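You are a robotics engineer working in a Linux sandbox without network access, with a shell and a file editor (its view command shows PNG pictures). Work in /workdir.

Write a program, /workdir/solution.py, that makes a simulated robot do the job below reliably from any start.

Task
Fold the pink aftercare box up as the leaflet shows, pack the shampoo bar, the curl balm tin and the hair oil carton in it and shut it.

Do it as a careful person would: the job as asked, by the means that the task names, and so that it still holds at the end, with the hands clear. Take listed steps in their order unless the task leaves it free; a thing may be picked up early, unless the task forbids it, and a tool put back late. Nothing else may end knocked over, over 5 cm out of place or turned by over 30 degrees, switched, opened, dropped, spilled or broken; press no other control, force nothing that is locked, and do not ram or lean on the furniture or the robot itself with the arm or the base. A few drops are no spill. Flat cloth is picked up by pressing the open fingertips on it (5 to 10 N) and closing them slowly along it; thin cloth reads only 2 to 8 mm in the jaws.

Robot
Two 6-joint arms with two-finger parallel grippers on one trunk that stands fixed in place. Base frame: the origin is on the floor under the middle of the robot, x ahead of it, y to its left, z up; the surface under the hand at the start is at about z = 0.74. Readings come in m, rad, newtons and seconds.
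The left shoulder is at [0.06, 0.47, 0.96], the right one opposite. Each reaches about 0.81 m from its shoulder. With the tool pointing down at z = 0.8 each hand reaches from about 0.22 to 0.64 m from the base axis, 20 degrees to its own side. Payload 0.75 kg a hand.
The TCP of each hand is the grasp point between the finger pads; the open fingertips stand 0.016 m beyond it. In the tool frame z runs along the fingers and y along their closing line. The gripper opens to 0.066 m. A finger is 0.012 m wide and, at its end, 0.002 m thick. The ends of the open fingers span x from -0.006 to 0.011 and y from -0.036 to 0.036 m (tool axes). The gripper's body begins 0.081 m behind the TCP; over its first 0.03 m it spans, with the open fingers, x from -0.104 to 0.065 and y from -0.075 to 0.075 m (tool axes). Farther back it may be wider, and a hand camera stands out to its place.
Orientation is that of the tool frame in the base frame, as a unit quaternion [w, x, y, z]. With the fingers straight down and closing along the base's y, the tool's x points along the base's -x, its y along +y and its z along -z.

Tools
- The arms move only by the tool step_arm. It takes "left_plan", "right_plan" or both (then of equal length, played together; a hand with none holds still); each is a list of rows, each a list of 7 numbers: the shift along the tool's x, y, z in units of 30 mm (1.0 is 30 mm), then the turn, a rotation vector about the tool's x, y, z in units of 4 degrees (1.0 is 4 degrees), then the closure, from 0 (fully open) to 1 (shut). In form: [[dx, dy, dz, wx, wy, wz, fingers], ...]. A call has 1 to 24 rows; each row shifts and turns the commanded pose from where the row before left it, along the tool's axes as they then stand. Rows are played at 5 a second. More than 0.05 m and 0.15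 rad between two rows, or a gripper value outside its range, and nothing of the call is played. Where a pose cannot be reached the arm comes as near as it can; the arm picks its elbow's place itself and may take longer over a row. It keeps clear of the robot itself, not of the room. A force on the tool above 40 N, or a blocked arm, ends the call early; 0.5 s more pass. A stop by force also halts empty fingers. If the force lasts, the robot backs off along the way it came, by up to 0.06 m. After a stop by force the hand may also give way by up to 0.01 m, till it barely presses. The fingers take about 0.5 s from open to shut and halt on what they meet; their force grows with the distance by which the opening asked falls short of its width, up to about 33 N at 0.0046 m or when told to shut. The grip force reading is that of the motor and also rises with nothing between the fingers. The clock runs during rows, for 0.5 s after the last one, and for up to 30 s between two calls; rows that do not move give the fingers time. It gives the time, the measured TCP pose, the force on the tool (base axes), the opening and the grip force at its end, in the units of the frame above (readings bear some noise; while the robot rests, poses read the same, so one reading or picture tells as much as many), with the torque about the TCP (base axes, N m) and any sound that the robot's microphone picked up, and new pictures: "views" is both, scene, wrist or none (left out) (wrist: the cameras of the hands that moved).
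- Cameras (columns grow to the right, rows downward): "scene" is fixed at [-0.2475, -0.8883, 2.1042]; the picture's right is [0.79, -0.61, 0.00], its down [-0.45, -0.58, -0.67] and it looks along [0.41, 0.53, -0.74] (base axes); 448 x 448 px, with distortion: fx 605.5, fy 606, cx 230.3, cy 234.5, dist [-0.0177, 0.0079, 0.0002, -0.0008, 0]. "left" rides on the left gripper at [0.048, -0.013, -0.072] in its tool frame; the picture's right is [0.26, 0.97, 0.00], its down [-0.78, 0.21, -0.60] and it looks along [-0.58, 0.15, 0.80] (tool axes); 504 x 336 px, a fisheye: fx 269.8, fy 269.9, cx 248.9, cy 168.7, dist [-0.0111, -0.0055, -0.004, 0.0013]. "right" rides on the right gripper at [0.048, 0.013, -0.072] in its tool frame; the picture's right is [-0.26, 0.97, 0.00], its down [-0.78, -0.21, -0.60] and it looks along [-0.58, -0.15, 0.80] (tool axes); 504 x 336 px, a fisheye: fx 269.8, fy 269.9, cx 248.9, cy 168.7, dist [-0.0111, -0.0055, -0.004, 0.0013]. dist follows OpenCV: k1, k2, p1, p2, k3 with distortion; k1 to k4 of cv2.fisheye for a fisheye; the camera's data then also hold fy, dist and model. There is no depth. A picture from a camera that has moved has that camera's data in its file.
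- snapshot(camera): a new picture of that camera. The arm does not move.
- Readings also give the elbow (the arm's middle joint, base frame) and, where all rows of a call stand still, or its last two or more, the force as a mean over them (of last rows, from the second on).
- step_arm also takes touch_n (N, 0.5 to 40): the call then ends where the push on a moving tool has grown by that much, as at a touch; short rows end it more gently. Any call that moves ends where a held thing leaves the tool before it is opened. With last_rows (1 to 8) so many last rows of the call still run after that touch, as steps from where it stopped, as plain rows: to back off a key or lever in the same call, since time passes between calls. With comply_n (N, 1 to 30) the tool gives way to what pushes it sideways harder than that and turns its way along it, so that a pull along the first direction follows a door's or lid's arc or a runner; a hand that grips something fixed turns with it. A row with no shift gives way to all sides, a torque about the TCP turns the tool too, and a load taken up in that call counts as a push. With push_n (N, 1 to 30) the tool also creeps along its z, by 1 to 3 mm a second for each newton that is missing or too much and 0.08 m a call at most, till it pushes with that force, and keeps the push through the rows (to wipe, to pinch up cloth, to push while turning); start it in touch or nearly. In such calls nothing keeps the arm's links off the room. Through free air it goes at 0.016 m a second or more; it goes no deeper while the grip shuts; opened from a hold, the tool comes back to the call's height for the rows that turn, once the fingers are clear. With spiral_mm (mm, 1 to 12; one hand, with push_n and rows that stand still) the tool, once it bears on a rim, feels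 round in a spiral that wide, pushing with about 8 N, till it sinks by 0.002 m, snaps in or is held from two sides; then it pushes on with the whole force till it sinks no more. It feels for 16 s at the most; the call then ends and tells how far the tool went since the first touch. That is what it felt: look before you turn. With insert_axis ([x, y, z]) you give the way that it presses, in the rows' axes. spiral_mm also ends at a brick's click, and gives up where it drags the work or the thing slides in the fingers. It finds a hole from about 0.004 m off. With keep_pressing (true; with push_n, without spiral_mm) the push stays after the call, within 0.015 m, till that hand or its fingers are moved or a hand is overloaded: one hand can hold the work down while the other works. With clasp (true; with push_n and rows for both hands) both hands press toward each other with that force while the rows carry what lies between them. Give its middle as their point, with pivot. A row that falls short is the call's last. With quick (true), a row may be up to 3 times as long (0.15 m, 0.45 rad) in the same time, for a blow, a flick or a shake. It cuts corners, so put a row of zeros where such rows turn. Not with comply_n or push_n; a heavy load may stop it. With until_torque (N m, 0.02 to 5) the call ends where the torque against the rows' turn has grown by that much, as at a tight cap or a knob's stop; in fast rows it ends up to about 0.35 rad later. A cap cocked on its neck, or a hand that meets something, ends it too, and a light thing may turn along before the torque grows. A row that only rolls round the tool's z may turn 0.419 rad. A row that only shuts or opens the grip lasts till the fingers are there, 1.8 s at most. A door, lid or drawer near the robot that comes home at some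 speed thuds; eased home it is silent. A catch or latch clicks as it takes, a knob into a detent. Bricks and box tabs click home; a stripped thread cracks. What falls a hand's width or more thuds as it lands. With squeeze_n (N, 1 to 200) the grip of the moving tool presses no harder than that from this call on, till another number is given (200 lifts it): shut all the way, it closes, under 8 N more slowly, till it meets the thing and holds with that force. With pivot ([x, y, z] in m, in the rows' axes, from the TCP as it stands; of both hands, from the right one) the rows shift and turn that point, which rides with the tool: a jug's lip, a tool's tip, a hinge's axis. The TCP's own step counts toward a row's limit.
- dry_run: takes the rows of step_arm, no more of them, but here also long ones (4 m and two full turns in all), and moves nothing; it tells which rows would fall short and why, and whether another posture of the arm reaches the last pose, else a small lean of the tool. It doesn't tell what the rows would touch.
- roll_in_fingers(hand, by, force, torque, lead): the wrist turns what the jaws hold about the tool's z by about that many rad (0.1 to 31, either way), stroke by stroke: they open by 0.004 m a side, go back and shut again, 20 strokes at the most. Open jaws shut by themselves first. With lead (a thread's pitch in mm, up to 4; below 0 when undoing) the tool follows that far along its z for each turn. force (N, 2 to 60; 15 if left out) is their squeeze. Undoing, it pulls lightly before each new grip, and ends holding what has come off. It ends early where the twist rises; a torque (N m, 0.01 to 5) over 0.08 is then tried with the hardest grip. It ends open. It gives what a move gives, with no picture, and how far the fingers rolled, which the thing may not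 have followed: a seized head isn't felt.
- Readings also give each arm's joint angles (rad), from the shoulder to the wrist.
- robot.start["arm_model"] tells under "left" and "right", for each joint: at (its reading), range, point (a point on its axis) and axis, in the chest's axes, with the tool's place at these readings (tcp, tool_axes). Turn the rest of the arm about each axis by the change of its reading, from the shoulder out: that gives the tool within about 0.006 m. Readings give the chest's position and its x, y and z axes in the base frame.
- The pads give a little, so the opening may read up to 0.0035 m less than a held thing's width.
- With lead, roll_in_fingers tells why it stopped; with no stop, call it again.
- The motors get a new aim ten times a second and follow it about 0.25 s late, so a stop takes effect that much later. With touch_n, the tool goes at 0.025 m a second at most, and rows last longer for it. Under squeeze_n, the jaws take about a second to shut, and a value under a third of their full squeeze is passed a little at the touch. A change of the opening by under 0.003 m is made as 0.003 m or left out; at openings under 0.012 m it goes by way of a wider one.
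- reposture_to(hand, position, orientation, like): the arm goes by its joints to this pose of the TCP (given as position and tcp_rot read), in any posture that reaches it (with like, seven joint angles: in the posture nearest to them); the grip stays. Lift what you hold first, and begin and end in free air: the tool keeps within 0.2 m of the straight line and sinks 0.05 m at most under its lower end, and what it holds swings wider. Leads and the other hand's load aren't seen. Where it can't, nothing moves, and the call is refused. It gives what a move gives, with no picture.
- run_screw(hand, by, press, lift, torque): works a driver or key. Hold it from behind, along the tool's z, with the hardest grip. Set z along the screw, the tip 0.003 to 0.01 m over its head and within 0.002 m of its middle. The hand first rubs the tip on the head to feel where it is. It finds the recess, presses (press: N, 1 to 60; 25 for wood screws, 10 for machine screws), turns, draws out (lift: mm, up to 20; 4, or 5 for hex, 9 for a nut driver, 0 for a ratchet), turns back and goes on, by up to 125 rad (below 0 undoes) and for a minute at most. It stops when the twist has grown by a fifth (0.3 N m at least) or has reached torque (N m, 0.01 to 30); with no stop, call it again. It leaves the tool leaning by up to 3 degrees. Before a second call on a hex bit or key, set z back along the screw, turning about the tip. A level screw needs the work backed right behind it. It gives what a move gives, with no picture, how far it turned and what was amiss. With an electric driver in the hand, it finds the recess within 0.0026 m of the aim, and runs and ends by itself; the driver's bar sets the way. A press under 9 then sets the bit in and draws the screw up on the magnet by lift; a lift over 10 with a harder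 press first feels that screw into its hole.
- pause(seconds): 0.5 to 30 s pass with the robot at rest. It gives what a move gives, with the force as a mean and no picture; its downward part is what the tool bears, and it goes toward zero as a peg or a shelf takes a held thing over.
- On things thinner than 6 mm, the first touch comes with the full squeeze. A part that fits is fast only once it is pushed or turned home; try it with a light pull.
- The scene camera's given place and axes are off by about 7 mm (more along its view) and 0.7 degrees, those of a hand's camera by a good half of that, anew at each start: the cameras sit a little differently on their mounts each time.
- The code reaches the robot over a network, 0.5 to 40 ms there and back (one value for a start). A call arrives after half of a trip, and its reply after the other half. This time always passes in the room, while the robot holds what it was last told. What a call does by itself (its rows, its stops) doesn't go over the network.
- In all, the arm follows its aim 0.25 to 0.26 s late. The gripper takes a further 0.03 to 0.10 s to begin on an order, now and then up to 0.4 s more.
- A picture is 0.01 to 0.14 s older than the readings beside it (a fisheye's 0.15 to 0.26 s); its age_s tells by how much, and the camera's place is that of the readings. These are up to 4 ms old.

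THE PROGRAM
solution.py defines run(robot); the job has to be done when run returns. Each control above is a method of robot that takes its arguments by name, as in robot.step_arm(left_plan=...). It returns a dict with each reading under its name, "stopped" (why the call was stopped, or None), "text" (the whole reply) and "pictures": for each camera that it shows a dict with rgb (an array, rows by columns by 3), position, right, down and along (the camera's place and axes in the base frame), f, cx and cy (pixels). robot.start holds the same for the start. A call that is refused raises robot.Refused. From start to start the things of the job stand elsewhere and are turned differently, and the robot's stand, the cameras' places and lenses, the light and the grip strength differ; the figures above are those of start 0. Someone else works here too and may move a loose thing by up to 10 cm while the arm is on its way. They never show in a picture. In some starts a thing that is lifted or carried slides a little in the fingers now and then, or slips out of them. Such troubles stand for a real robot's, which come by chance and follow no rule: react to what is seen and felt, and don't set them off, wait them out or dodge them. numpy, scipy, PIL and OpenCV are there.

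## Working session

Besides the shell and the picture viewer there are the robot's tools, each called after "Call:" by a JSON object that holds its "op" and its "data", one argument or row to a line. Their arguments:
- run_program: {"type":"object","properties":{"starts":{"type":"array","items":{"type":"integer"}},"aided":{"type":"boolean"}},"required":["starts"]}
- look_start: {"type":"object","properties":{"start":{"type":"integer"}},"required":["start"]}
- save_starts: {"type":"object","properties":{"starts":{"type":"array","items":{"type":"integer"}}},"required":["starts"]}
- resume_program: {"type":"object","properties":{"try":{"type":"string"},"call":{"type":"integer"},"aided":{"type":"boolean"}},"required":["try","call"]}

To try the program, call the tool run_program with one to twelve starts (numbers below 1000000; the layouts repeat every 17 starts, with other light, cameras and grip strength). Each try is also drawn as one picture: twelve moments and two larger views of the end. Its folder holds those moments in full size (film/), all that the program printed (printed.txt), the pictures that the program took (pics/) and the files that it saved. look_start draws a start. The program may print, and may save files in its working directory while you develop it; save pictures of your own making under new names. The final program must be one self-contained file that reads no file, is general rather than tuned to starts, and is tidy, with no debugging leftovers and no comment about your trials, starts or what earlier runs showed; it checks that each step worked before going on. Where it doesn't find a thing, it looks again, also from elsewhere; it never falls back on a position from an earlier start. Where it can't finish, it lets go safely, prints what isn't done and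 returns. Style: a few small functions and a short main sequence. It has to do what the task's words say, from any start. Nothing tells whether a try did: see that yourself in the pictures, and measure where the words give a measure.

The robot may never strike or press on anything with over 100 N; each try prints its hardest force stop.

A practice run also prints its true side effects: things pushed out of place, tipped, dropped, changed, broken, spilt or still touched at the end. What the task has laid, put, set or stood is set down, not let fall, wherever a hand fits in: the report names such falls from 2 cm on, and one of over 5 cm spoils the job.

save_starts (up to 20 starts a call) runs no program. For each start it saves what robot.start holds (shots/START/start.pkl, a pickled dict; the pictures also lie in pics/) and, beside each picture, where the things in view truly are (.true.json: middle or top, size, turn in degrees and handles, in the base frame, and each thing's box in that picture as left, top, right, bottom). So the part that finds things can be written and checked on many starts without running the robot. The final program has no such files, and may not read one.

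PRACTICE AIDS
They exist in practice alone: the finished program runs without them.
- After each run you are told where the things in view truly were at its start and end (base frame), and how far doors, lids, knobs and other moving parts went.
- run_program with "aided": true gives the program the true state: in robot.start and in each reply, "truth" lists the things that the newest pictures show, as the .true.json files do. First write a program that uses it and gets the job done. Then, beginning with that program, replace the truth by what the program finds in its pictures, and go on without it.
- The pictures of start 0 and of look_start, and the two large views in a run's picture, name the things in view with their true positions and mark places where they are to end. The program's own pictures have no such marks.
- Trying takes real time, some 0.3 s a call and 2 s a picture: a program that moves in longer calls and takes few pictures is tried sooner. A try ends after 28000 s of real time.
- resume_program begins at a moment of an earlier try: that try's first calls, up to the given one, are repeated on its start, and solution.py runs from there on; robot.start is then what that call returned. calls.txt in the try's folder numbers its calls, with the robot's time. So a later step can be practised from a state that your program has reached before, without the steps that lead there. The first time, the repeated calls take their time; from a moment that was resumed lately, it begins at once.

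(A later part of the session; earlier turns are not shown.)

```bash
cd /workdir && cat -n dev/p4_job.py | sed -n 420,800p
```

```text
   420	def raise_front(job, name):
   421	    """Slide a right fingertip under the lifted edge and sweep the front wall up, as far as the arm reaches."""
   422	    centre(job, 0.025)
   423	    arm, F = job.right, job.box.crease(name)
   424	    path = [behind(F, point, 50, -25, -1) for point in ((93, 1), (87, 27), (73, 49), (54, 67), (31, 80), (-8, 79), (-22, 71), (-28, 62))]
   425	    anchor_base(job)
   426	    job.alight(arm, *behind(F, (114, 1.5), 50, -25, -1))
   427	    with suppress(OutOfReach):
   428	        for goal in path:
   429	            arm.go([goal], 0.008, push=-F[:3, 0])
   430	            log("raise", arm, 1)
   431	    arm.go([behind(F, point, 50, -25, -1) for point in ((40, 78), (75, 65), (130, 100))], 0.02)
   432	    job.box.fold.update({"front wall": 44, "wall top": 17, "inner wall": 7})
   433	    job.park(arm)
   434	    let_go(job.left)
   435	
   436	
   437	# The right hand's way round the roll: inner fingertip (u, w), tilt, opening, push (u, w).
   438	OVER_STRAIGHT = (((115, 90), -22, 30, (0, 0)), ((90, 64), -22, 40, (0, 0)), ((20, 86), -22, 54, (-1, 0)),
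   439	                 ((-14, 89), -22, 56, (-2, -1)), ((-25, 81), -20, 58, (-1, -3)), ((-32, 72), -15, 58, (0, -4)),
   440	                 ((-35, 62), -12, 56, (1, -4)), ((-35, 52), -9, 52, (1, -4)))
   441	OVER_HOOKED = (((2, 107), -30, 66, (0, 0)), ((-26, 59), -30, 66, (0, 0)), ((-38, 63), -28, 66, (-2, 0)),
   442	               ((-48, 66), -24, 64, (-3, 0)), ((-46, 62), -16, 52, (-3, 0)), ((-35, 52), -9, 42, (-1, -2)))
   443	INSIDE = (((-34, 42), -6, 44, (1, -4)), ((-33, 31), -3, 41, (1, -3)), ((-31, 21), 0, 37, (1, -2)),
   444	          ((-28, 12), 2, 33, (0, -1)), ((-26, 6), 3, 30, (0, 0)))
   445	
   446	
   447	def on_roll(job, point, tilt, width):
   448	    return across(job.box.crease("front wall"), *point, tilt, width, -50, 1), width * MM
   449	
   450	
   451	def rub_roll(job, tilts, **options):
   452	    """Rock the jaws that pinch the roll: leaning out they draw the inner wall up, leaning in they push it down."""
   453	    job.right.go([(on_roll(job, (-8.4, 8), tilt, 10)[0], 0) for tilt in tilts], 0.012, **options)
   454	    log("rub %s" % (tilts,), job.right)
   455	
   456	
   457	def curl(job):
   458	    """Curl the inner wall over the ears and down into the box."""
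   459	    arm, F, fold = job.right, job.box.crease("front wall"), job.box.fold
   460	    above, first, *rest = OVER_HOOKED if fold["wall top"] + fold["inner wall"] > 70 else OVER_STRAIGHT
   461	    job.travel(arm, *on_roll(job, *above[:3]))
   462	    arm.go([on_roll(job, *first[:3])], 0.015)
   463	    arm.trim()
   464	    for *pose, push in rest + list(INSIDE):
   465	        arm.go([on_roll(job, *pose)], 0.005, push=F[:3, :3] @ [push[0], 0, push[1]])
   466	        log("curl %d %d" % pose[0], arm)
   467	        if arm.force[2] > 17:
   468	            raise Mishap("the roll does not give way")
   469	
   470	
   471	def press_ridge(job):
   472	    """Press on the top of the rolled wall till its tabs click into the base."""
   473	    arm = job.left
   474	
   475	    def over(y, z):
   476	        return job.on_box((60, y, z), pointing(-130, 35, 90)), 0
   477	
   478	    let_go(arm, 0.085)
   479	    arm.go([over(0, 90), over(-70.5, 80)], 0.025)
   480	    for z, step in ((64, 0.01), (55, 0.004)):
   481	        arm.trim()
   482	        arm.go([over(-70.5, z)], step)
   483	    for newtons in (14, 22, 29):
   484	        if not job.latched():
   485	            arm.follow([(arm.aim, 0)], (0, 0, -newtons), wait=3)
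   486	            log("press", arm)
   487	        if not job.latched():
   488	            rub_roll(job, (-4, 4))
   489	    arm.go([over(-70.5, 62), over(-70.5, 80), over(10, 90)], 0.025)
   490	
   491	
   492	def roll_home(job):
   493	    """Curl the front wall's roll, pinch it at its foot so that the tabs stand over their slots, and press them in."""
   494	    near_tray(job)
   495	    arm = job.right
   496	    anchor_base(job)
   497	    job.box.fold.update({"right side": 86, "left side": 86, "right front ear": 89, "left front ear": 89})
   498	    curl(job)
   499	    job.box.fold.update(zip(FRONT, (51, 54, 55)))
   500	    for _ in range(3):
   501	        if not job.left.push.any():
   502	            anchor_base(job)
   503	        rub_roll(job, (3,), wait=6, squeeze_n=200)
   504	        for _ in range(4):
   505	            if arm.opening > 10.5 * MM:
   506	                rub_roll(job, (-13,))
   507	                rub_roll(job, (-3 if arm.opening < 12 * MM else 3,))
   508	        press_ridge(job)
   509	        if job.latched():
   510	            job.box.fold.update(zip(FRONT + ("right side", "left side"), (90, 80, 100, 89, 89)))
   511	            break
   512	    arm.go([on_roll(job, (-20, 8), 0, 28), on_roll(job, (-58, 20), 0, 66), on_roll(job, (-58, 80), 0, 66)], 0.01, squeeze_n=200)
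   513	    log("off", arm)
   514	    job.park(arm)
   515	
   516	
   517	def near_tray(job):
   518	    """Bring the box, its front now off the table, nearer to the right arm."""
   519	    bring(job, 0.372, max(0.075, job.first_y - 0.125))
   520	
   521	
   522	def fold_front(job):
   523	    fold, job.focus = job.box.fold, -30
   524	    job.attempt("lifting the front's edge", lambda: sum(fold[name] for name in FRONT) > 8, lambda: lift_front(job), FRONT[1:], 5)
   525	    job.fold("front wall", 20, raise_front, FRONT[1:])
   526	    job.attempt("rolling the front wall in", lambda: job.latched() and fold["front wall"] > 83, lambda: roll_home(job), FRONT[:1])
   527	
   528	
   529	TOP = "back wall", "lid", "right lid wing", "left lid wing", "lid flap"
   530	
   531	
   532	def hold_front(job):
   533	    arm = job.right
   534	    if not arm.push.any():
   535	        near_tray(job)
   536	        job.park(job.left)
   537	        job.alight(arm, across(job.box.crease("front wall"), -3.4, 22, 0, 0, -30, 1), 36 * MM, heights=(40,))
   538	        arm.grip(0, 18, wait=5)
   539	        arm.follow([(arm.aim, 0)], (0, 0, -6), wait=2)
   540	        log("holds", arm)
   541	
   542	
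   543	def raise_back(job, name):
   544	    """Tilt the box by its front wall, get a finger under the lid's end and swing the back wall up."""
   545	    hold_front(job)
   546	    arm, F, base = job.left, job.box.crease(name), job.box.panel("base")
   547	    held, edge = job.right.tip(job.right.aim), apply(base, [0, -78 * MM, 0])
   548	    end = 233 if job.box.fold["lid flap"] < 30 else 192
   549	
   550	    def tilt(angle):
   551	        R = rotv(np.radians(angle) * base[:3, 0])
   552	        job.right.go([(frame(R, edge - R @ edge) @ held, 0)], 0.01, push=job.right.push)
   553	
   554	    def under_lid(wall, bend=0):
   555	        return behind(F, wall_point(wall, 49) + wall_point(wall + bend, end - 69), 66, 0, 1)
   556	
   557	    tilt(8)
   558	    job.alight(arm, *behind(F, (end + 12, 9), 66, 0, 1), heights=(10,))
   559	    arm.go([behind(F, (end - 19, 9), 66, 0, 1)], 0.008)
   560	    log("under", arm)
   561	    arm.go([under_lid(8)], 0.01)
   562	    tilt(0)
   563	    arm.go([under_lid(wall) for wall in (25, 45, 65, 80, 90)] + [under_lid(90, 15)], 0.02)
   564	    log("raised", arm)
   565	    arm.go([under_lid(wall) for wall in (90, 75, 60, 45, 30)], 0.025)
   566	    arm.go([(backed(under_lid(30)[0], 0.08), OPEN)], 0.02)
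   567	    job.box.fold[name] = 36
   568	
   569	
   570	def turn_pinched(arm, pose, first, peak, last, squeeze):
   571	    """Pinch a flap, turn it to a peak, ease it back and draw off."""
   572	    arm.grip(0, squeeze, wait=6)
   573	    log("pinched", arm)
   574	    arm.go([(pose(a), 0) for a in np.linspace(first, peak, 10)[1:]], 0.024, wait=6)
   575	    log("turned", arm)
   576	    arm.go([(pose(a, True), 0) for a in np.linspace(peak, last + 3, 5)[1:]], 0.024)
   577	    off = pose(last, True)
   578	    arm.go([(off, 0.016), (backed(off, 0.005), 0.02), (backed(off, 0.06), 0.03)], 0.015, squeeze_n=200)
   579	
   580	
   581	def pinch_wing(job, name):
   582	    """Take a wing from beyond the raised lid's end and turn it past square."""
   583	    hold_front(job)
   584	    F, up, first = job.box.crease(name), -1 if "right" in name else 1, job.box.fold[name]
   585	
   586	    def pose(angle, _=False):
   587	        R = ry(-angle) @ rx(90 * up) @ ry(22 * np.clip((angle - 30) / 90, 0, 1)) @ rz(180) @ DOWN
   588	        return F @ frame(R, ry(-angle) @ [33 * MM, -up * 38 * MM, 0])
   589	
   590	    job.close_in(job.left, pose(first), 40 * MM)
   591	    turn_pinched(job.left, pose, first, 152, 82, 24)
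   592	    job.box.fold[name] = 82
   593	
   594	
   595	def pinch_tuck(job, name):
   596	    """Take the tuck by its edge and turn it over while the lid is laid back. It must stay springy to hold the lid."""
   597	    hold_front(job)
   598	    fold, first = job.box.fold, job.box.fold[name]
   599	
   600	    def pose(angle, laid=False):
   601	        share = 0 if laid else min(1, 1.6 * (136 - angle) / (136 - first))
   602	        F = job.box.crease(name, {key: share * fold[key] for key in TOP[:2]})
   603	        return across(F, *wall_point(angle, 18), angle - 90)
   604	
   605	    job.close_in(job.left, pose(first), 40 * MM)
   606	    turn_pinched(job.left, pose, first, 136, 74, 20)
   607	    fold.update({name: 72, "back wall": 3, "lid": 0})
   608	
   609	
   610	def set_wing(job, name):
   611	    hold_front(job)
   612	    F, way = job.box.crease(name, {"back wall": 0, "lid": 0}), 1 if "right" in name else -1
   613	    with Lever(job, F, 41.4, job.box.fold[name], way, 10 * way, farthest=44) as lever:
   614	        lever.flatten(35, (38, 26, 0.38 * lever.inside))
   615	    job.box.fold.update({name: 91, "back wall": 3})
   616	
   617	
   618	def fold_lid(job):
   619	    job.focus = 170
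   620	    job.fold("back wall", 25, raise_back, TOP[1:])
   621	    for wing in TOP[2:4]:
   622	        job.fold(wing, 62, pinch_wing, TOP[:2])
   623	    job.fold("lid flap", 60, pinch_tuck, TOP[:2])
   624	    for wing in TOP[2:4]:
   625	        job.fold(wing, 86.5, set_wing, TOP[:2])
   626	    job.fold("back wall", 25, raise_back, TOP[1:2])
   627	    job.release()
   628	    job.look()
   629	
   630	
   631	def seek(job, name):
   632	    """Look for one of the goods where it is expected, then all over the right hand's part of the table."""
   633	    arm, expected = job.right, job.spots.get(name)
   634	    places = [(*expected[:2], 0.27)] if expected is not None else []
   635	    places += [(x, job.first_y - dy, 0.36) for dy in (0.34, 0.47, 0.21) for x in (0.35, 0.5)]
   636	    for x, y, distance in places[:3] + [(job.box.x - 0.02, job.box.y - 0.03, 0.3)] + places[3:]:
   637	        dx, dy = [x, y] - arm.points[0][:2]
   638	        try:
   639	            view = job.picture(arm, np.array([x, y, TRAY]), np.degrees(np.arctan2(dy, dx)), 0, 0, distance)
   640	        except OutOfReach:
   641	            continue
   642	        if abs(y - job.box.y) < 0.08:
   643	            refine([view], job.box, [], (12, 6, 3))
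   644	            log_glance(view)
   645	        spot = find_good(view, name, (x, y), 0.65 * distance)
   646	        if spot is not None:
   647	            job.spots[name] = spot
   648	            return spot
   649	    raise Mishap("finding the " + name)
   650	
   651	
   652	def carry_path(job, pick, put):
   653	    """Poses that keep a good low over the table and lift it just over the box's wall."""
   654	    poses = [blend(pick, put, s) for s in np.linspace(0, 1, 9)]
   655	    return [raised(T, np.interp(np.hypot(T[0, 3] - job.box.x, T[1, 3] - job.box.y), (0.17, 0.21), (0.064, 0.036))) for T in poses]
   656	
   657	
   658	SLANTS = (0, 0), (0, 180), (14, 0), (14, 180), (25, 180), (26, 0), (36, 180)  # tilt, and roll that lifts the camera
   659	
   660	
   661	def plan_grasp(job, name, spot):
   662	    """Fingertip poses on a good where it lies and where it goes, tilted no more than the arm's reach asks."""
   663	    _, tint, place, turn = GOODS[name]
   664	    starts, ends = ((spot[2], spot[2] + 180), (turn, turn + 180)) if tint else (range(0, 360, 45), (80,))
   665	    for leans in ((0,), (10, -10), (17, -17)):
   666	        plans = []
   667	        for lean, (tilt, roll), start, end in product(leans, SLANTS, starts, ends):
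   668	            R = pointing(0, tilt, roll)
   669	            pick = frame(rz(start) @ rx(lean) @ R, [*spot[:2], TRAY + 0.009])
   670	            put = job.on_box((*place, CARD + 9), rz(end) @ R)
   671	            run = job.right.posture([put, *carry_path(job, pick, put)[::-2], pick, raised(pick, 0.09)], 0.1)
   672	            if run is not None:
   673	                plans.append((tilt + 10 * gap(pick, put)[1] + 200 * max(0, 0.9 - run[:, 2].min()), pick, put))
   674	        if plans:
   675	            return min(plans, key=lambda plan: plan[0])[1:]
   676	    raise OutOfReach("the right hand does not reach the " + name)
   677	
   678	
   679	def pick_up(job, name, spot, pick):
   680	    """Take a last look from just above a good, then grip it."""
   681	    arm, (size, tint) = job.right, GOODS[name][:2]
   682	    width = min(OPEN, (size[1] + 24) * MM)
   683	    job.travel(arm, backed(pick, 0.065) @ frame(np.eye(3), [0.02, 0, 0]), OPEN, wait=2, views="wrist")
   684	    seen = find_good(View(arm, spot), name, spot, 0.09)
   685	    log_good(name, spot, seen)
   686	    if seen is None or np.linalg.norm(seen[:2] - spot[:2]) > 0.015:
   687	        raise Mishap("it is no longer where it was")
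   688	    pick = frame(rz((seen[2] - spot[2] + 90) % 180 - 90) @ pick[:3, :3], [*seen[:2], pick[2, 3]])
   689	    for height in (0.03, 0.018):
   690	        arm.go([(raised(pick, height), width)], 0.015)
   691	        arm.trim()
   692	    arm.go([(pick, width)], 0.005)
   693	    log("at", arm)
   694	    arm.grip(0, 7, wait=9)
   695	    log("gripped", arm)
   696	    if abs(arm.opening / MM - size[1]) > 10:
   697	        raise Mishap("it is not between the fingers")
   698	    arm.carrying = True
   699	    return pick
   700	
   701	
   702	def put_in(job, name, spot):
   703	    arm = job.right
   704	    pick, put = plan_grasp(job, name, spot)
   705	    path = carry_path(job, pick_up(job, name, spot, pick), put)
   706	    arm.go([(path[0], 0)], 0.01)
   707	    job.spots[name] = put[:3, 3]
   708	    arm.go([(T, 0) for T in path[1:]], 0.02)
   709	    for height in (0.055, 0.028):
   710	        arm.trim()
   711	        arm.go([(raised(put, height), 0)], 0.012)
   712	    arm.trim()
   713	    arm.go([(put, 0)], 0.006, push=(0, 0, -2), wait=2)
   714	    log("put", arm)
   715	    width, arm.carrying = min(OPEN, arm.opening + 0.008), False
   716	    arm.grip(width)
   717	    arm.go([(raised(put, 0.02), width), (raised(put, 0.08), width)], 0.012)
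   718	
   719	
   720	def pack(job):
   721	    for name, (_, _, place, _) in GOODS.items():
   722	        for tries_left in range(5, -1, -1):
   723	            spot = seek(job, name)
   724	            log_good(name, spot, spot)
   725	            if np.linalg.norm(spot[:2] - job.on_box((*place, 0))[:2, 3]) < 0.016:
   726	                break
   727	            if not tries_left:
   728	                raise Mishap("packing the " + name)
   729	            try:
   730	                put_in(job, name, spot)
   731	            except Mishap as trouble:
   732	                print("packing the", name, "-", trouble)
   733	                job.release()
   734	    job.park(job.right)
   735	    job.look()
   736	
   737	
   738	SHUT = (  # back wall, lid, distance of the fingertip from the lid's crease, jaw opening
   739	    (50, 0, 123, 66), (70, 0, 121, 66), (90, 0, 116, 66), (90, 15, 110, 66), (90, 30, 105, 66), (90, 44, 100, 58),
   740	    (90, 53, 98, 40))
   741	
   742	
   743	def lower_lid(job):
   744	    """Swing the lid over with the left hand, steer the tuck inside the front wall with the right, and press it home."""
   745	    arm, right, F, R = job.left, job.right, job.box.crease("back wall"), pointing(90, 38, -90)
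   746	
   747	    def on_lid(wall, bend, along, width):
   748	        return behind(F, wall_point(wall, 49.2) + wall_point(wall + bend, along, 1.5), width, 12, 1)
   749	
   750	    def on_tuck(bend, angle, off=1.5):
   751	        u, w = wall_point(90, 49.2) + wall_point(90 + bend, 142.9) + wall_point(90 + bend + angle, 28, off)
   752	        return job.on_box((-16, u + 72.6, w - 1.6), R), 0
   753	
   754	    first, tuck = on_lid(job.box.fold["back wall"] - 6, 0, 123, 66), job.box.fold["lid flap"]
   755	    job.hold_down(right, (-16, -73, 54), R, 7)
   756	    job.travel(arm, backed(first[0], 0.08), OPEN)
   757	    arm.go([first] + [on_lid(*pose) for pose in SHUT], 0.02)
   758	    log("over", arm)
   759	    right.go([(job.on_box((-16, y, z), R), 0) for y, z in ((-82, 64), (-96, 100), (-88, 128))], 0.02)
   760	    right.go([on_tuck(52, tuck, 10), on_tuck(52, tuck), on_tuck(52, 88)], 0.008)
   761	    right.go([on_tuck(52, 108)], 0.006, push=2.2 * F[:3, 0])
   762	    log("pushed", right)
   763	    for bends in (range(54, 63, 2), range(64, 71, 2), range(72, 77, 2)):
   764	        together((arm, [on_lid(90, b + 2, 98, 40 - (b - 53) * 0.7) for b in bends]),
   765	                 (right, [on_tuck(b, 108 + (b - 52) * 0.35) for b in bends]))
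   766	        log("both", arm)
   767	        log("both", right)
   768	        if arm.force[2] > 12:
   769	            raise Mishap("the tuck stands on the front wall")
   770	    arm.go([on_lid(90, 82, 98, 24)], 0.006)
   771	    right.go([(backed(right.tip(right.aim), distance), 0) for distance in (0.01, 0.06)], 0.02)
   772	    home = on_lid(90, 90, 98, 24)
   773	    arm.go([home], 0.006)
   774	    arm.press(8)
   775	    log("pressed", arm)
   776	    arm.go([(raised(home[0], 0.012), home[1])], 0.002)
   777	    job.box.fold.update(zip(TOP, (88, 92, 90, 90, 90)))
   778	    let_go(arm)
   779	    job.park(right)
   780	
   781	
   782	def shut(job):
   783	    fold, job.focus = job.box.fold, 30
   784	    job.attempt("shutting the lid", lambda: fold["back wall"] > 80 and fold["back wall"] + fold["lid"] > 177,
   785	                lambda: lower_lid(job), TOP[:2])
   786	
   787	
   788	STEPS = get_ready, fold_sides, fold_ears, fold_front, fold_lid, pack, shut
   789	
   790	
   791	def run(robot):
   792	    job = Job(robot)
   793	    try:
   794	        for step in STEPS:
   795	            step(job)
   796	    except (Mishap, robot.Refused) as trouble:
   797	        print("Not done:", trouble)
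   798	    with suppress(Mishap, robot.Refused):
   799	        job.release()
   800	        job.park(job.left)
```

```bash
cd /workdir && cat dev/p3_see.py && cat dev/dbg.py
```

```text
FOCAL = 270


def unit(v):
    return v / np.linalg.norm(v, axis=-1, keepdims=True)


def grid(centre, half, step, z=TABLE):
    """Square of points on a level plane, rows along y and columns along x."""
    ticks = np.arange(-half, half + step / 2, step)
    return np.stack([*np.meshgrid(centre[0] + ticks, centre[1] + ticks), np.full((len(ticks),) * 2, z)], -1)


class Shape:
    """Convex plates of one thickness: their bounding planes and points along their edges."""

    def __init__(self, outlines, thickness):
        self.planes = np.tile([0.0, 0, 0, -1], (len(outlines), 2 + max(map(len, outlines)), 1))
        self.planes[:, :2] = (0, 0, -1, 0), (0, 0, 1, -thickness)
        self.thickness, marks, beside = thickness, [], []
        for i, outline in enumerate(outlines):
            for j, (a, b) in enumerate(zip(outline, np.roll(outline, -1, 0))):
                length, (c, s) = np.linalg.norm(b - a), unit(b - a)
                self.planes[i, 2 + j] = s, -c, 0, c * a[1] - s * a[0]
                marks += [(i, *(a + t * (b - a)), 0, c, s, 0) for t in np.linspace(0, 1, 2 + int(length / 0.004))[1:-1]]
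                beside.append((i, 2 + j, [*(a + b) / 2 + np.array([s, -c]) * 3e-4, thickness / 2, 1]))
        self.piece, self.points, self.tangents = np.array(marks)[:, 0].astype(int), *np.split(np.array(marks)[:, 1:], 2, 1)
        self.cut = np.zeros(self.planes.shape[:2], bool)
        for i, j, point in beside:
            self.cut[i, j] = (self.planes @ point).max(1).min() > 0

    def cast(self, poses, rays):
        """The plate that each ray from the camera meets first, and whether it meets a face of it."""
        planes = self.planes @ np.linalg.inv(poses)
        rate = (rays @ planes[..., :3].reshape(-1, 3).T).reshape(len(rays), *planes.shape[:2]) + 1e-12
        t = -planes[..., 3] / rate
        enter = np.where(rate < 0, t, 0)
        depth = enter.max(2)
        depth[depth >= np.where(rate > 0, t, np.inf).min(2)] = np.inf
        piece, n = depth.argmin(1), np.arange(len(rays))
        met = np.isfinite(depth[n, piece])
        return np.where(met, piece, -1), met & ~self.cut[piece, enter[n, piece].argmax(1)]

    def contour(self, poses, chosen=slice(None)):
        """Edge points at which the camera sees a face end: plate, point on it, ray and outward normal."""
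        piece = self.piece[chosen]
        R, origin = poses[piece, :3, :3], poses[piece, :3, 3]
        above = (R[:, :, 2] * origin).sum(1) < 0
        points = self.points[chosen] + np.outer(above, [0, 0, self.thickness])
        rays = unit(np.einsum("nij,nj->ni", R, points) + origin)
        normals = unit(np.cross(rays, np.einsum("nij,nj->ni", R, self.tangents[chosen]))) * np.where(above, 1, -1)[:, None]
        met, face = self.cast(poses, np.r_[rays - normals * 1.5 / FOCAL, rays + normals * 1.5 / FOCAL])
        n = len(piece)
        seen = (met[:n] == piece) & face[:n] & ~face[n:]
        return piece[seen], points[seen], rays[seen], normals[seen]


def blank_pieces():
    for name, corners in OUTLINES:
        right = np.array(corners) * MM
        left = right[::-1] * [-1, 1]
        yield from [(name, np.r_[right, left])] if len(right) == 2 else [(name, right), (name.replace("right", "left"), left)]


PIECES = [name for name, _ in blank_pieces()]
BLANK = Shape([outline for _, outline in blank_pieces()], CARD * MM)


class View:
    """A wrist camera's picture; pink runs from 0 on the table to 1 on the card, known is 0 where the robot shows."""

    def __init__(self, arm, centre):
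        picture = arm.reply["pictures"][arm.name]
        self.arm, self.q, self.opening = arm, arm.q, arm.opening
        self.rgb, self.dist = picture["rgb"].astype(np.float32), picture["dist"]
        self.focal = 1.005 * np.array([picture["f"], picture["fy"]])
        self.middle = np.array([picture["cx"] + 0.4, picture["cy"] + {"left": 1.25, "right": 2.2}[arm.name]])
        colours = self.sample(self.rgb, apply(self.eye(), grid(centre, 0.22, 0.01))).reshape(-1, 3)
        colours = colours[colours[:, 0] > 0]
        red, bright = colours[:, 0], np.percentile(colours[:, 0], 95)
        self.table = np.median(colours[(red > 0.38 * bright) & (red < 0.8 * bright) & (red - colours[:, 1] < 20)], 0)
        tint = np.float32([3, -2, 0])
        self.pink = (self.rgb - self.table) @ tint / np.percentile((colours - self.table) @ tint, 92)
        chroma = (self.rgb[..., 0] - self.rgb[..., 1] * self.table[0] / self.table[1]) / (0.1 * self.rgb[..., 0] + 25)
        glare = cv2.morphologyEx(np.clip((self.rgb[..., 0] - 215) / 35, 0, 1), cv2.MORPH_OPEN, np.ones((5, 5)))
        self.pink = np.max([self.pink, chroma, np.where(glare > 0, 0.8 * glare, -1)], 0)
        dark = ((self.rgb.max(2) < 0.62 * self.table.max()) & (chroma < 0.6)).astype(np.uint8)
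        dark = cv2.morphologyEx(dark, cv2.MORPH_OPEN, np.ones((7, 7)))
        self.known = 1 - cv2.dilate(dark, np.ones((9, 9)), borderValue=1).astype(np.float32)

    def eye(self):
        """Takes points of the base frame to the camera's."""
        return np.linalg.inv(self.arm.camera(self.q))

    def pixels(self, rays):
        radius = np.hypot(rays[..., 0], rays[..., 1]) + 1e-12
        angle = np.arctan2(radius, rays[..., 2])
        bent = angle * np.polyval([*self.dist[::-1], 1], np.minimum(angle, 1.3) ** 2)
        return rays[..., :2] * (bent / radius)[..., None] * self.focal + self.middle

    def sample(self, image, rays):
        return cv2.remap(image, self.pixels(rays).astype(np.float32), None, cv2.INTER_LINEAR)

    def trace(self, rays, normals, reach):
        """Where the pink ends near each ray, in pixels along its normal, and how sharply."""
        steps = np.arange(-reach - 3, reach + 3.1, 0.5)
        pink = self.sample(self.pink, rays[:, None] + steps[:, None] * normals[:, None] / FOCAL)
        drop = (pink[:, 3:-9] - pink[:, 9:-3]) * (pink[:, 3:-9] > 0.55)
        best = (drop * (1 - 0.3 * (steps[6:-6] / reach) ** 2)).argmax(1)
        rows, near = np.arange(len(rays))[:, None], best[:, None] + np.arange(1, 12)
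        slope = np.maximum(pink[rows, near - 1] - pink[rows, near + 1], 1e-6) ** 2
        return (slope * steps[near]).sum(1) / slope.sum(1), drop[rows[:, 0], best]


def placed(box, fold=None):
    return np.array([box.panel(name, fold) for name in PIECES])


def pair(view, poses, reach):
    """Pair the blank's edge points with edges in a picture; gives the function that tells the misses in pixels."""
    piece, points, rays, normals = BLANK.contour(poses)
    if len(piece):
        offset, drop = view.trace(rays, normals, reach)
        found = rays + offset[:, None] * normals / FOCAL
        good = (drop > 0.15) & (view.sample(view.known, found[:, None])[:, 0] > 0.9)
        piece, points, normals = piece[good], points[good], (normals - offset[:, None] * rays / FOCAL)[good]
    return lambda T: FOCAL * (unit(np.einsum("nij,nj->ni", T[piece, :3, :3], points) + T[piece, :3, 3]) * normals).sum(1)


def adjust(x, prior, spread, misses, scale, rounds=2):
    """Robust least squares: numbers near their prior that make the misses small."""
    for _ in range(rounds):
        f = misses(x)
        J = np.array([(misses(x + step) - f) * 1e3 for step in np.diag(spread) * 1e-3])
        weighed = J / (scale ** 2 + f ** 2) / 8
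        x = x - spread * np.linalg.solve(weighed @ J.T + np.eye(len(x)), weighed @ f + (x - prior) / spread)
    misses(x)
    return x


def family(*names):
    """Some panels and all that hang on them."""
    names = list(names)
    for child, (parent, _, _) in HINGES.items():
        names += [child] * (parent in names)
    return names


def locate(views, box, reach, turn, unsure=()):
    """Shift and turn the box till its silhouette covers the pink in the pictures; unsure creases do not count."""
    step, best, rims = 0.005, (-np.inf,), []
    points, loose = grid((box.x, box.y), 0.36, step), np.r_[np.isin(PIECES, family(*unsure)), False]
    for view in views:
        rays = apply(view.eye(), points).reshape(-1, 3)
        met, lower = [BLANK.cast(view.eye() @ placed(box, {name: share * box.fold[name] for name in unsure}), rays)[0]
                      .reshape(points.shape[:2]) for share in (1, 0.4)]
        mask, doubt = np.float32(met >= 0), cv2.dilate(np.float32(loose[met] | loose[lower]), np.ones((7, 7)))
        rims.append((mask - cv2.GaussianBlur(mask, (0, 0), 4)) * (1 - 0.8 * doubt))
    for yaw in np.arange(-turn, turn + 1, 4):
        around = apply(frame(rz(yaw), [box.x, box.y, TABLE]), grid((0, 0), 0.36 + reach, step, 0))
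        score = sum(cv2.matchTemplate(view.sample((view.pink.clip(0, 1) - 0.5) * view.known, apply(view.eye(), around)),
                                      rim, cv2.TM_CCORR) for view, rim in zip(views, rims))
        row, column = np.unravel_index(score.argmax(), score.shape)
        best = max(best, (score.max(), *around[row + len(points) // 2, column + len(points) // 2, :2], box.yaw + yaw))
    box.x, box.y, box.yaw = best[1:]


FINGER = np.array([[(-2.48, 0.44, 13), (-14.07, 3.51, -20)], [(8, 0.1, 15.65), (1, 0.1, 15.65)],
                   [(15.6, 17.25, -20), (8.88, 2.94, 13)]]) * MM


def pair_fingers(view, reach):
    """Like pair, for the edges of the camera's own fingers where they stand against the pink."""
    lines = FINGER + [0, view.opening / 2, 0]
    lines = np.r_[lines, lines * [1, -1, 1]]
    points = np.concatenate([np.linspace(a, b, 12)[1:-1] for a, b in lines])

    def seen(points):
        return unit(apply(np.linalg.inv(view.arm.mount @ motion(view.arm.errors[9:])), points))

    rays = seen(points)
    normals = unit(np.cross(*seen(np.repeat(lines, 10, 0).swapaxes(0, 1))))
    offset, drop = view.trace(rays, normals, reach)
    good = drop > 0.6
    normals = (normals - offset[:, None] * rays / FOCAL)[good]
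    return lambda: FOCAL * (seen(points[good]) * normals).sum(1)


def pair_roughly(view, box):
    """Find the flat blank in one picture, however far the camera is from where it is read to be."""
    locate([view], box, 0.15, 48)
    poses, x = view.eye() @ placed(box), np.zeros(6)
    for reach in (20, 12, 6, 3):
        misses = pair(view, motion(x) @ poses, reach)
        x = adjust(x, 0 * x, np.repeat([0.03, 0.08], 3), lambda x: misses(motion(x) @ poses), reach / 5)
    close = np.abs(misses(motion(x) @ poses)) < 1
    return misses if close.sum() > 80 and close.mean() > 0.8 else None


def calibrate(arm, box, pairs, box_spread):
    """Find the arm's errors from pictures of the flat blank, each paired with its edges."""
    spread = np.r_[np.repeat([0.04, 0.015, 0.005, 0.004, 0.005], [6, 1, 2, 3, 3]), box_spread * np.array([1, 1, 200])]
    prior = np.r_[np.zeros(15), box.x, box.y, box.yaw]

    def misses(x):
        arm.correct(x[:15])
        box.x, box.y, box.yaw = x[15:]
        poses = placed(box)
        return np.concatenate([blank(view.eye() @ poses) for view, blank in pairs] + [finger() for finger in fingers])

    x = np.r_[arm.errors, prior[15:]]
    for reach in (20, 12, 6, 3, 2):
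        fingers = [pair_fingers(view, reach) for view, _ in pairs]
        x = adjust(x, prior, spread, misses, reach / 4)
    return np.median(np.abs(misses(x)))


def agreement(views, box, names, fold=None):
    """How far the pictures bear out the edges of some panels: a score, and the most that it could be."""
    poses, chosen, total = placed(box, fold), np.isin(PIECES, names)[BLANK.piece], np.zeros(2)
    for view in views:
        _, _, rays, normals = BLANK.contour(view.eye() @ poses, chosen)
        if len(rays):
            offset, drop = view.trace(rays, normals, 2)
            known = view.sample(view.known, rays[:, None])[:, 0]
            total += known @ (np.clip(drop / 0.35, 0, 1) * np.exp(-offset ** 2 / 4)), known.sum()
    return total


def scan(views, box, name):
    """Try all angles of one crease."""

    def merit(angle):
        score, most = agreement(views, box, family(name), {name: angle})
        return score - 0.35 * most - 0.03 * abs(angle - box.fold[name])

    step = 1 if name in ("back wall", "lid") else 2
    angles = np.arange(-40, 130, step) if "ear" in name or name in ("wall top", "inner wall") else np.arange(-4, 102, step)
    box.fold[name] = max(angles, key=merit)


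def refine(views, box, names, reaches):
    x = prior = np.array([box.x, box.y, box.yaw] + [box.fold[name] for name in names], float)

    def misses(x):
        box.x, box.y, box.yaw = x[:3]
        box.fold.update(zip(names, x[3:]))
        poses = placed(box)
        return np.concatenate([blank(eye @ poses) for eye, blank in pairs])

    for reach in reaches:
        pairs = [(view.eye(), pair(view, view.eye() @ placed(box), reach)) for view in views]
        x = adjust(x, prior, np.r_[0.01, 0.01, 3, [3] * len(names)], misses, reach / 4)


def print_match(views, box, angle):
    """How well the print on the lid's top coincides in two pictures if the lid stands at an angle."""
    points, prints, known = grid((0, 0.2), 0.06, MM, 0), [], 1
    for view in views:
        rays = apply(view.eye() @ box.panel("lid", {"lid": angle}), points)
        green, known = view.sample(view.rgb, rays)[..., 1], known * (view.sample(view.known, rays) > 0.9)
        prints.append(cv2.GaussianBlur(green, (0, 0), 1.5) - cv2.GaussianBlur(green, (0, 0), 5))
    first, second = [unit((picture * known).ravel() + 1e-6) for picture in prints]
    return first @ second


def fit_box(views, box, names):
    """Measure the box's place and all its folds; those named may be far from what is expected."""
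    locate(views, box, 0.13, 20, names if len(names) < len(HINGES) else ())
    refine(views, box, [], (10, 5, 3))
    for name in list(names) * min(len(names), 2):
        scan(views, box, name)
    for name in HINGES:
        score, most = agreement(views, box, [name])
        if score < 0.55 * most - 3:
            scan(views, box, name)
    refine(views, box, [name for name in HINGES if box.fold[name] or name in names], (4, 3, 2))
    box.fold.update({name: 0.0 for name, angle in box.fold.items() if angle < 4 and "ear" not in name})
    if box.fold["lid"] > 60:
        box.fold["lid"] = max(range(50, 104), key=lambda angle: print_match(views, box, angle))
    score, most = agreement(views, box, PIECES)
    return score / max(most, 100)


def has_moved(view, box):
    """Whether a picture speaks against the box being where it is thought to be."""
    x, y = box.x, box.y
    refine([view], box, [], (8, 4, 2))
    score, most = agreement([view], box, PIECES)
    return score < 0.4 * most - 5 or np.hypot(box.x - x, box.y - y) > 0.007


GOODS = {  # length and width (mm), colour axis (None: bare metal), place in the box (mm) and turn
    "shampoo bar": ((62, 48), (-1, 0.5, 0.5), (-27, -24), 90),
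    "curl balm tin": ((50, 50), None, (-22, 40), 0),
    "hair oil carton": ((88, 28), (0.3, 0.3, -0.6), (41, 2), 90),
}
THICK = 0.02
TRAY = TABLE + 0.004


def find_block(view, size, tint, points):
    """Middle and turn of the coloured patch that has the size of a block."""
    colour = view.sample(view.rgb, apply(view.eye(), points)) - view.table
    mask = (colour @ tint > 18) & (colour[..., 1] > colour[..., 0] - 40)
    mask = cv2.morphologyEx(mask.astype(np.uint8), cv2.MORPH_CLOSE, np.ones((3, 3)))
    for blob in sorted(cv2.findContours(mask, cv2.RETR_EXTERNAL, cv2.CHAIN_APPROX_NONE)[0], key=len, reverse=True):
        rim = points[blob[:, 0, 1], blob[:, 0, 0], :2].astype(np.float32)
        middle, sides, turn = cv2.minAreaRect(rim)
        away = np.array([*middle, TRAY]) - view.arm.camera(view.q)[:3, 3]
        sides = (sides - np.abs(rz(-turn) @ away / away[2])[:2] * THICK) / MM
        if np.abs(np.sort(sides)[::-1] - size).max() < 9:
            return np.array([*middle, turn if sides[0] > sides[1] else turn + 90])
    return None


def find_disc(view, radius, points):
    """Middle of the best circle of edges with a radius in steps of the grid."""
    colour = cv2.GaussianBlur(view.sample(view.rgb, apply(view.eye(), points)), (0, 0), 1)
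    gy, gx = np.gradient(colour.mean(2))
    inside = cv2.blur(colour, (radius, radius)) / view.table
    plain = (np.ptp(inside, axis=2) < 0.17 * inside.max(2)) & (inside.min(2) > 0.85)
    edges = (gx + 1j * gy) ** 2 / (gx ** 2 + gy ** 2 + 5)
    y, x = np.mgrid[-radius - 4:radius + 5, -radius - 4:radius + 5]
    ring, bearing = np.exp(-(np.hypot(x, y) - radius) ** 2 / 3), np.arctan2(y, x)
    scores = []
    for middle in np.arange(6) * np.pi / 3:
        arc = ring * (np.cos(bearing - middle) > 0.8)
        arc = arc / arc.sum() * np.exp(2j * bearing)
        scores.append(cv2.filter2D(edges.real, -1, arc.real) + cv2.filter2D(edges.imag, -1, arc.imag))
    score = np.sort(scores, 0)[:4].mean(0) * plain
    row, column = np.unravel_index(score.argmax(), score.shape)
    log_score(score, row, column)
    return np.array([*points[row, column, :2], 0]) if score.max() > 0.3 else None


def find_good(view, name, centre, half):
    """Place and turn of one of the goods near a point, or None."""
    size, tint = GOODS[name][:2]
    if tint is None:
        return find_disc(view, size[0] // 2, grid(centre, half, MM, TRAY + THICK))
    return find_block(view, size, tint, grid(centre, half, MM, TRAY + THICK / 2))

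import pickle,os,time,builtins,traceback
np.set_printoptions(precision=3, suppress=True, linewidth=200)
FAKE=os.environ.get('FAKE'); VERB=0; RESUME=None
LOG=open('log.txt','w'); J=None; LOOKS=[]; STATES={}; TRUE={}; LAST={}; T0=time.time()
SHORT={n:''.join(w[0] for w in n.split())+(n.split()[-1][1] if n in('lid','left side','right side') else '') for n in HINGES}
def say(*a): builtins.print(*a,file=LOG,flush=True)
def print(*a): builtins.print(*a); say(J.robot.n,'PRINT',*a)
def tr(r): return {t['name'][19:] if t['name'].startswith('pink') else t['name']:t for t in r.get('truth',[])}
def ang(r):
    T=tr(r); o=[]
    if '' in T: t=T['']; o.append('(%d %d %d y%.0f t%.0f)'%(*np.round((np.array(t['centre'])-[0,0,.741])/MM),t['yaw'],t['tilt']))
    return ' '.join(o+['%s:%.0f'%(SHORT[n],T[n]['now']) for n in HINGES if n in T and abs(T[n]['now']-LAST.get(n,0))>1.5 and not LAST.update({n:T[n]['now']})])
def log(tag,a,level=0):
    B=np.linalg.inv(J.box.panel('base')); T=B@a.tip(); A=B@a.tip(a.aim)
    say(' '*(2+level)+str(J.robot.n),a.name[0],tag,'%d,%d,%d'%tuple((T[:3,3]/MM).round()),'e%.0f,%.0f,%.0f'%tuple((T-A)[:3,3]/MM),'w',round(a.opening/MM,1),'g',a.reply[a.name+'_gripper_force'],'F%.0f,%.0f,%.0f'%tuple(B[:3,:3]@a.force),ang(a.reply))
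def log_score(score,r,c):
    s=score.copy(); s[max(r-20,0):r+20,max(c-20,0):c+20]=0; say('   ring %.2f %.2f'%(score.max(),s.max()))
def log_good(name,spot,seen):
    t=TRUE.get(name); b=TRUE.get(''); o=''
    if seen is not None:
        p=apply(np.linalg.inv(J.box.panel('base')),[*seen[:2],0])[:2]/MM; o='box frame %d %d %d'%(*p,(seen[2]-J.box.yaw)%180)
        if t and b: o+=' true %d %d z%d %d tilt %d'%(*(rz(-b['yaw'])@(np.array(t['centre'])-b['centre'])/MM),(t['yaw']-b['yaw'])%180,t['tilt'])
    say(J.robot.n,'GOOD',name,o)
def log_glance(view):
    if FAKE: return
    keep('glance',[view],after=state(J.box)); sc,most=agreement([view],J.box,PIECES); b=TRUE.get(''); o=''
    if b and J.gauge is not None: o='err %.0f %.0f %.1f'%tuple(np.array([(J.box.x-b['centre'][0])/MM,(J.box.y-b['centre'][1])/MM,J.box.yaw-b['yaw']])-J.gauge)
    say(' ',J.robot.n,view.arm.name[0],'glance %.2f of %d'%(sc/max(most,1),most),o)
class Count:
    def __init__(s,r,n): s.r=r; s.n=n; s.start=r.start; s.Refused=r.Refused; s.peak=0; s.t=0
    def __getattr__(s,k):
        def f(**kw):
            s.n+=1; r=getattr(s.r,k)(**kw); s.t=r['time_s']; TRUE.update(tr(r))
            s.peak=max(s.peak,*[np.linalg.norm(r[h+'_ft_force']) for h in ('left','right')])
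            if r.get('stopped'): say(s.n,'STOP',r['stopped'][:110])
            for key in r:
                if not key.startswith(('stop','text','time','left','right','chest','truth','pictures','arm_model')) and r[key]: say(s.n,'KEY',key,r[key])
            return r
        return f
def pack_view(v): return dict(hand=v.arm.name,errors=v.arm.errors,mount=v.arm.mount,q=v.q,opening=v.opening,centre=v.centre,picture={**v.picture,'rgb':cv2.imencode('.png',v.picture['rgb'])[1]})
def keep(kind,views,**more):
    with open('looks.pkl','ab') as f: pickle.dump(dict(kind=kind,n=J.robot.n,views=[pack_view(v) for v in views],truth=dict(TRUE),**more),f)
def state(b): return b.x,b.y,b.yaw,dict(b.fold)
def checkpoint():
    STATES[J.robot.n]=pickle.dumps(dict(box=state(J.box),rest=(J.focus,J.first_y,J.spots,J.stage,J.gauge),arms=[{k:v for k,v in a.__dict__.items() if k not in('robot','reply')} for a in (J.left,J.right)]))
    pickle.dump(STATES,open('states.pkl','wb'))
_view=View.__init__
def _v(s,arm,centre):
    s.picture,s.centre=arm.reply['pictures'].get(arm.name),centre
    if not FAKE: _view(s,arm,centre)
View.__init__=_v
_fit=fit_box
def fit_box(views,box,names):
    before=state(box); t=time.time(); q=1 if FAKE else _fit(views,box,names); o=''
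    if not FAKE: keep('box',views,before=before,after=state(box),names=list(names))
    if '' in TRUE and not FAKE:
        b=TRUE['']; d=np.array([(box.x-b['centre'][0])/MM,(box.y-b['centre'][1])/MM,box.yaw-b['yaw']])
        if J.gauge is None: J.gauge=d
        o='err %.0f %.0f %.1f'%tuple(d-J.gauge)
    say(J.robot.n,'LOOK t%d q%.2f (%d %d %.0f)'%(J.robot.t,q,box.x/MM,box.y/MM,box.yaw),o,*['%s:%.0f'%(SHORT[n],box.fold[n])+('[%.0f]'%TRUE[n]['now'] if n in TRUE and abs(TRUE[n]['now']-box.fold[n])>2.5 and not FAKE else '') for n in HINGES if abs(box.fold[n]-before[3][n])>2.5 or n in names and len(names)<7 or n in TRUE and abs(TRUE[n]['now']-box.fold[n])>2.5 and not FAKE],'peak %.0f'%J.robot.peak); J.robot.peak=0
    return q
_moved=has_moved
def has_moved(view,box):
    if FAKE: return False
    keep('glance',[view],after=state(box)); x,y=box.x,box.y; r=_moved(view,box); sc,most=agreement([view],box,PIECES)
    say('' if r else ' ',J.robot.n,view.arm.name[0],'glance %.2f of %d by %.0f %.0f'%(sc/max(most,1),most,(box.x-x)/MM,(box.y-y)/MM),'MOVED'*int(r)); return r
_look=Job.look
def look(s,*c): _look(s,*c); checkpoint()
Job.look=look
_cal=calibrate
def calibrate(arm,box,pairs,spread):
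    if FAKE: return 0
    if arm is J.left: J.gauge=None
    e=_cal(arm,box,pairs,spread); keep('cal',[v for v,_ in pairs],after=state(box))
    say(J.robot.n,'CAL',arm.name,len(pairs),round(e,2),np.degrees(arm.offset).round(1),(arm.errors[6:12]/MM).round(1),np.degrees(arm.errors[12:]).round(1),'(%d %d %.0f)'%(box.x/MM,box.y/MM,box.yaw)); return e
_good=find_good
def find_good(view,name,centre,half):
    if FAKE: return J.spots[name]*[1,1,0] if np.size(J.spots.get(name))==3 and abs(J.spots[name][2]-.75)<.05 else np.array([*TRUE[name]['centre'][:2],TRUE[name]['yaw']])
    keep('good',[view],name=name,centre=centre,half=half,after=state(J.box)); return _good(view,name,centre,half)
if FAKE:
    def refine(*a): pass
    def pair_roughly(view,box): box.x,box.y,box.yaw=*TRUE['']['centre'][:2],TRUE['']['yaw']; return True
_job=Job.__init__
def _j(s,robot):
    global J; J=s; n=0; s.robot=Count(robot,0); s.gauge=None; s.stage=0; s.doubted=np.zeros(2); TRUE.update(tr(robot.start))
    if RESUME and robot.start['time_s']>1:
        d,n=[(d,n) for d,n in RESUME if abs(float([l for l in open('/workdir/runs/%s/calls.txt'%d) if l.split()[0].rstrip('.:')==str(n)][0].split()[1].rstrip('s:'))-robot.start['time_s'])<900][0] if len(RESUME)>1 else RESUME[0]
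        S=pickle.loads(pickle.load(open('/workdir/runs/%s/states.pkl'%d,'rb'))[n]); s.robot.n=n
        s.left,s.right=Arm.__new__(Arm),Arm.__new__(Arm)
        for a,D in zip((s.left,s.right),S['arms']): a.clicks=0; a.__dict__.update(D); a.robot=s.robot; a.correct(a.errors); a.read(robot.start)
        s.box=Box(*S['box'][:3]); s.box.fold=S['box'][3]; s.focus,s.first_y,s.spots,s.stage,s.gauge=S['rest']
    else: _job(s,s.robot)
Job.__init__=_j
def staged(i,f):
    def g(job):
        if i<job.stage or i>UPTO: return
        job.stage=i; checkpoint(); say(job.robot.n,'STAGE',f.__name__,'t%d real %d'%(job.robot.t,time.time()-T0))
        try: f(job)
        except Exception as e:
            if not isinstance(e,Mishap): say(traceback.format_exc())
            raise
    return g
UPTO=9
STEPS=[staged(i,f) for i,f in enumerate(STEPS)]
```

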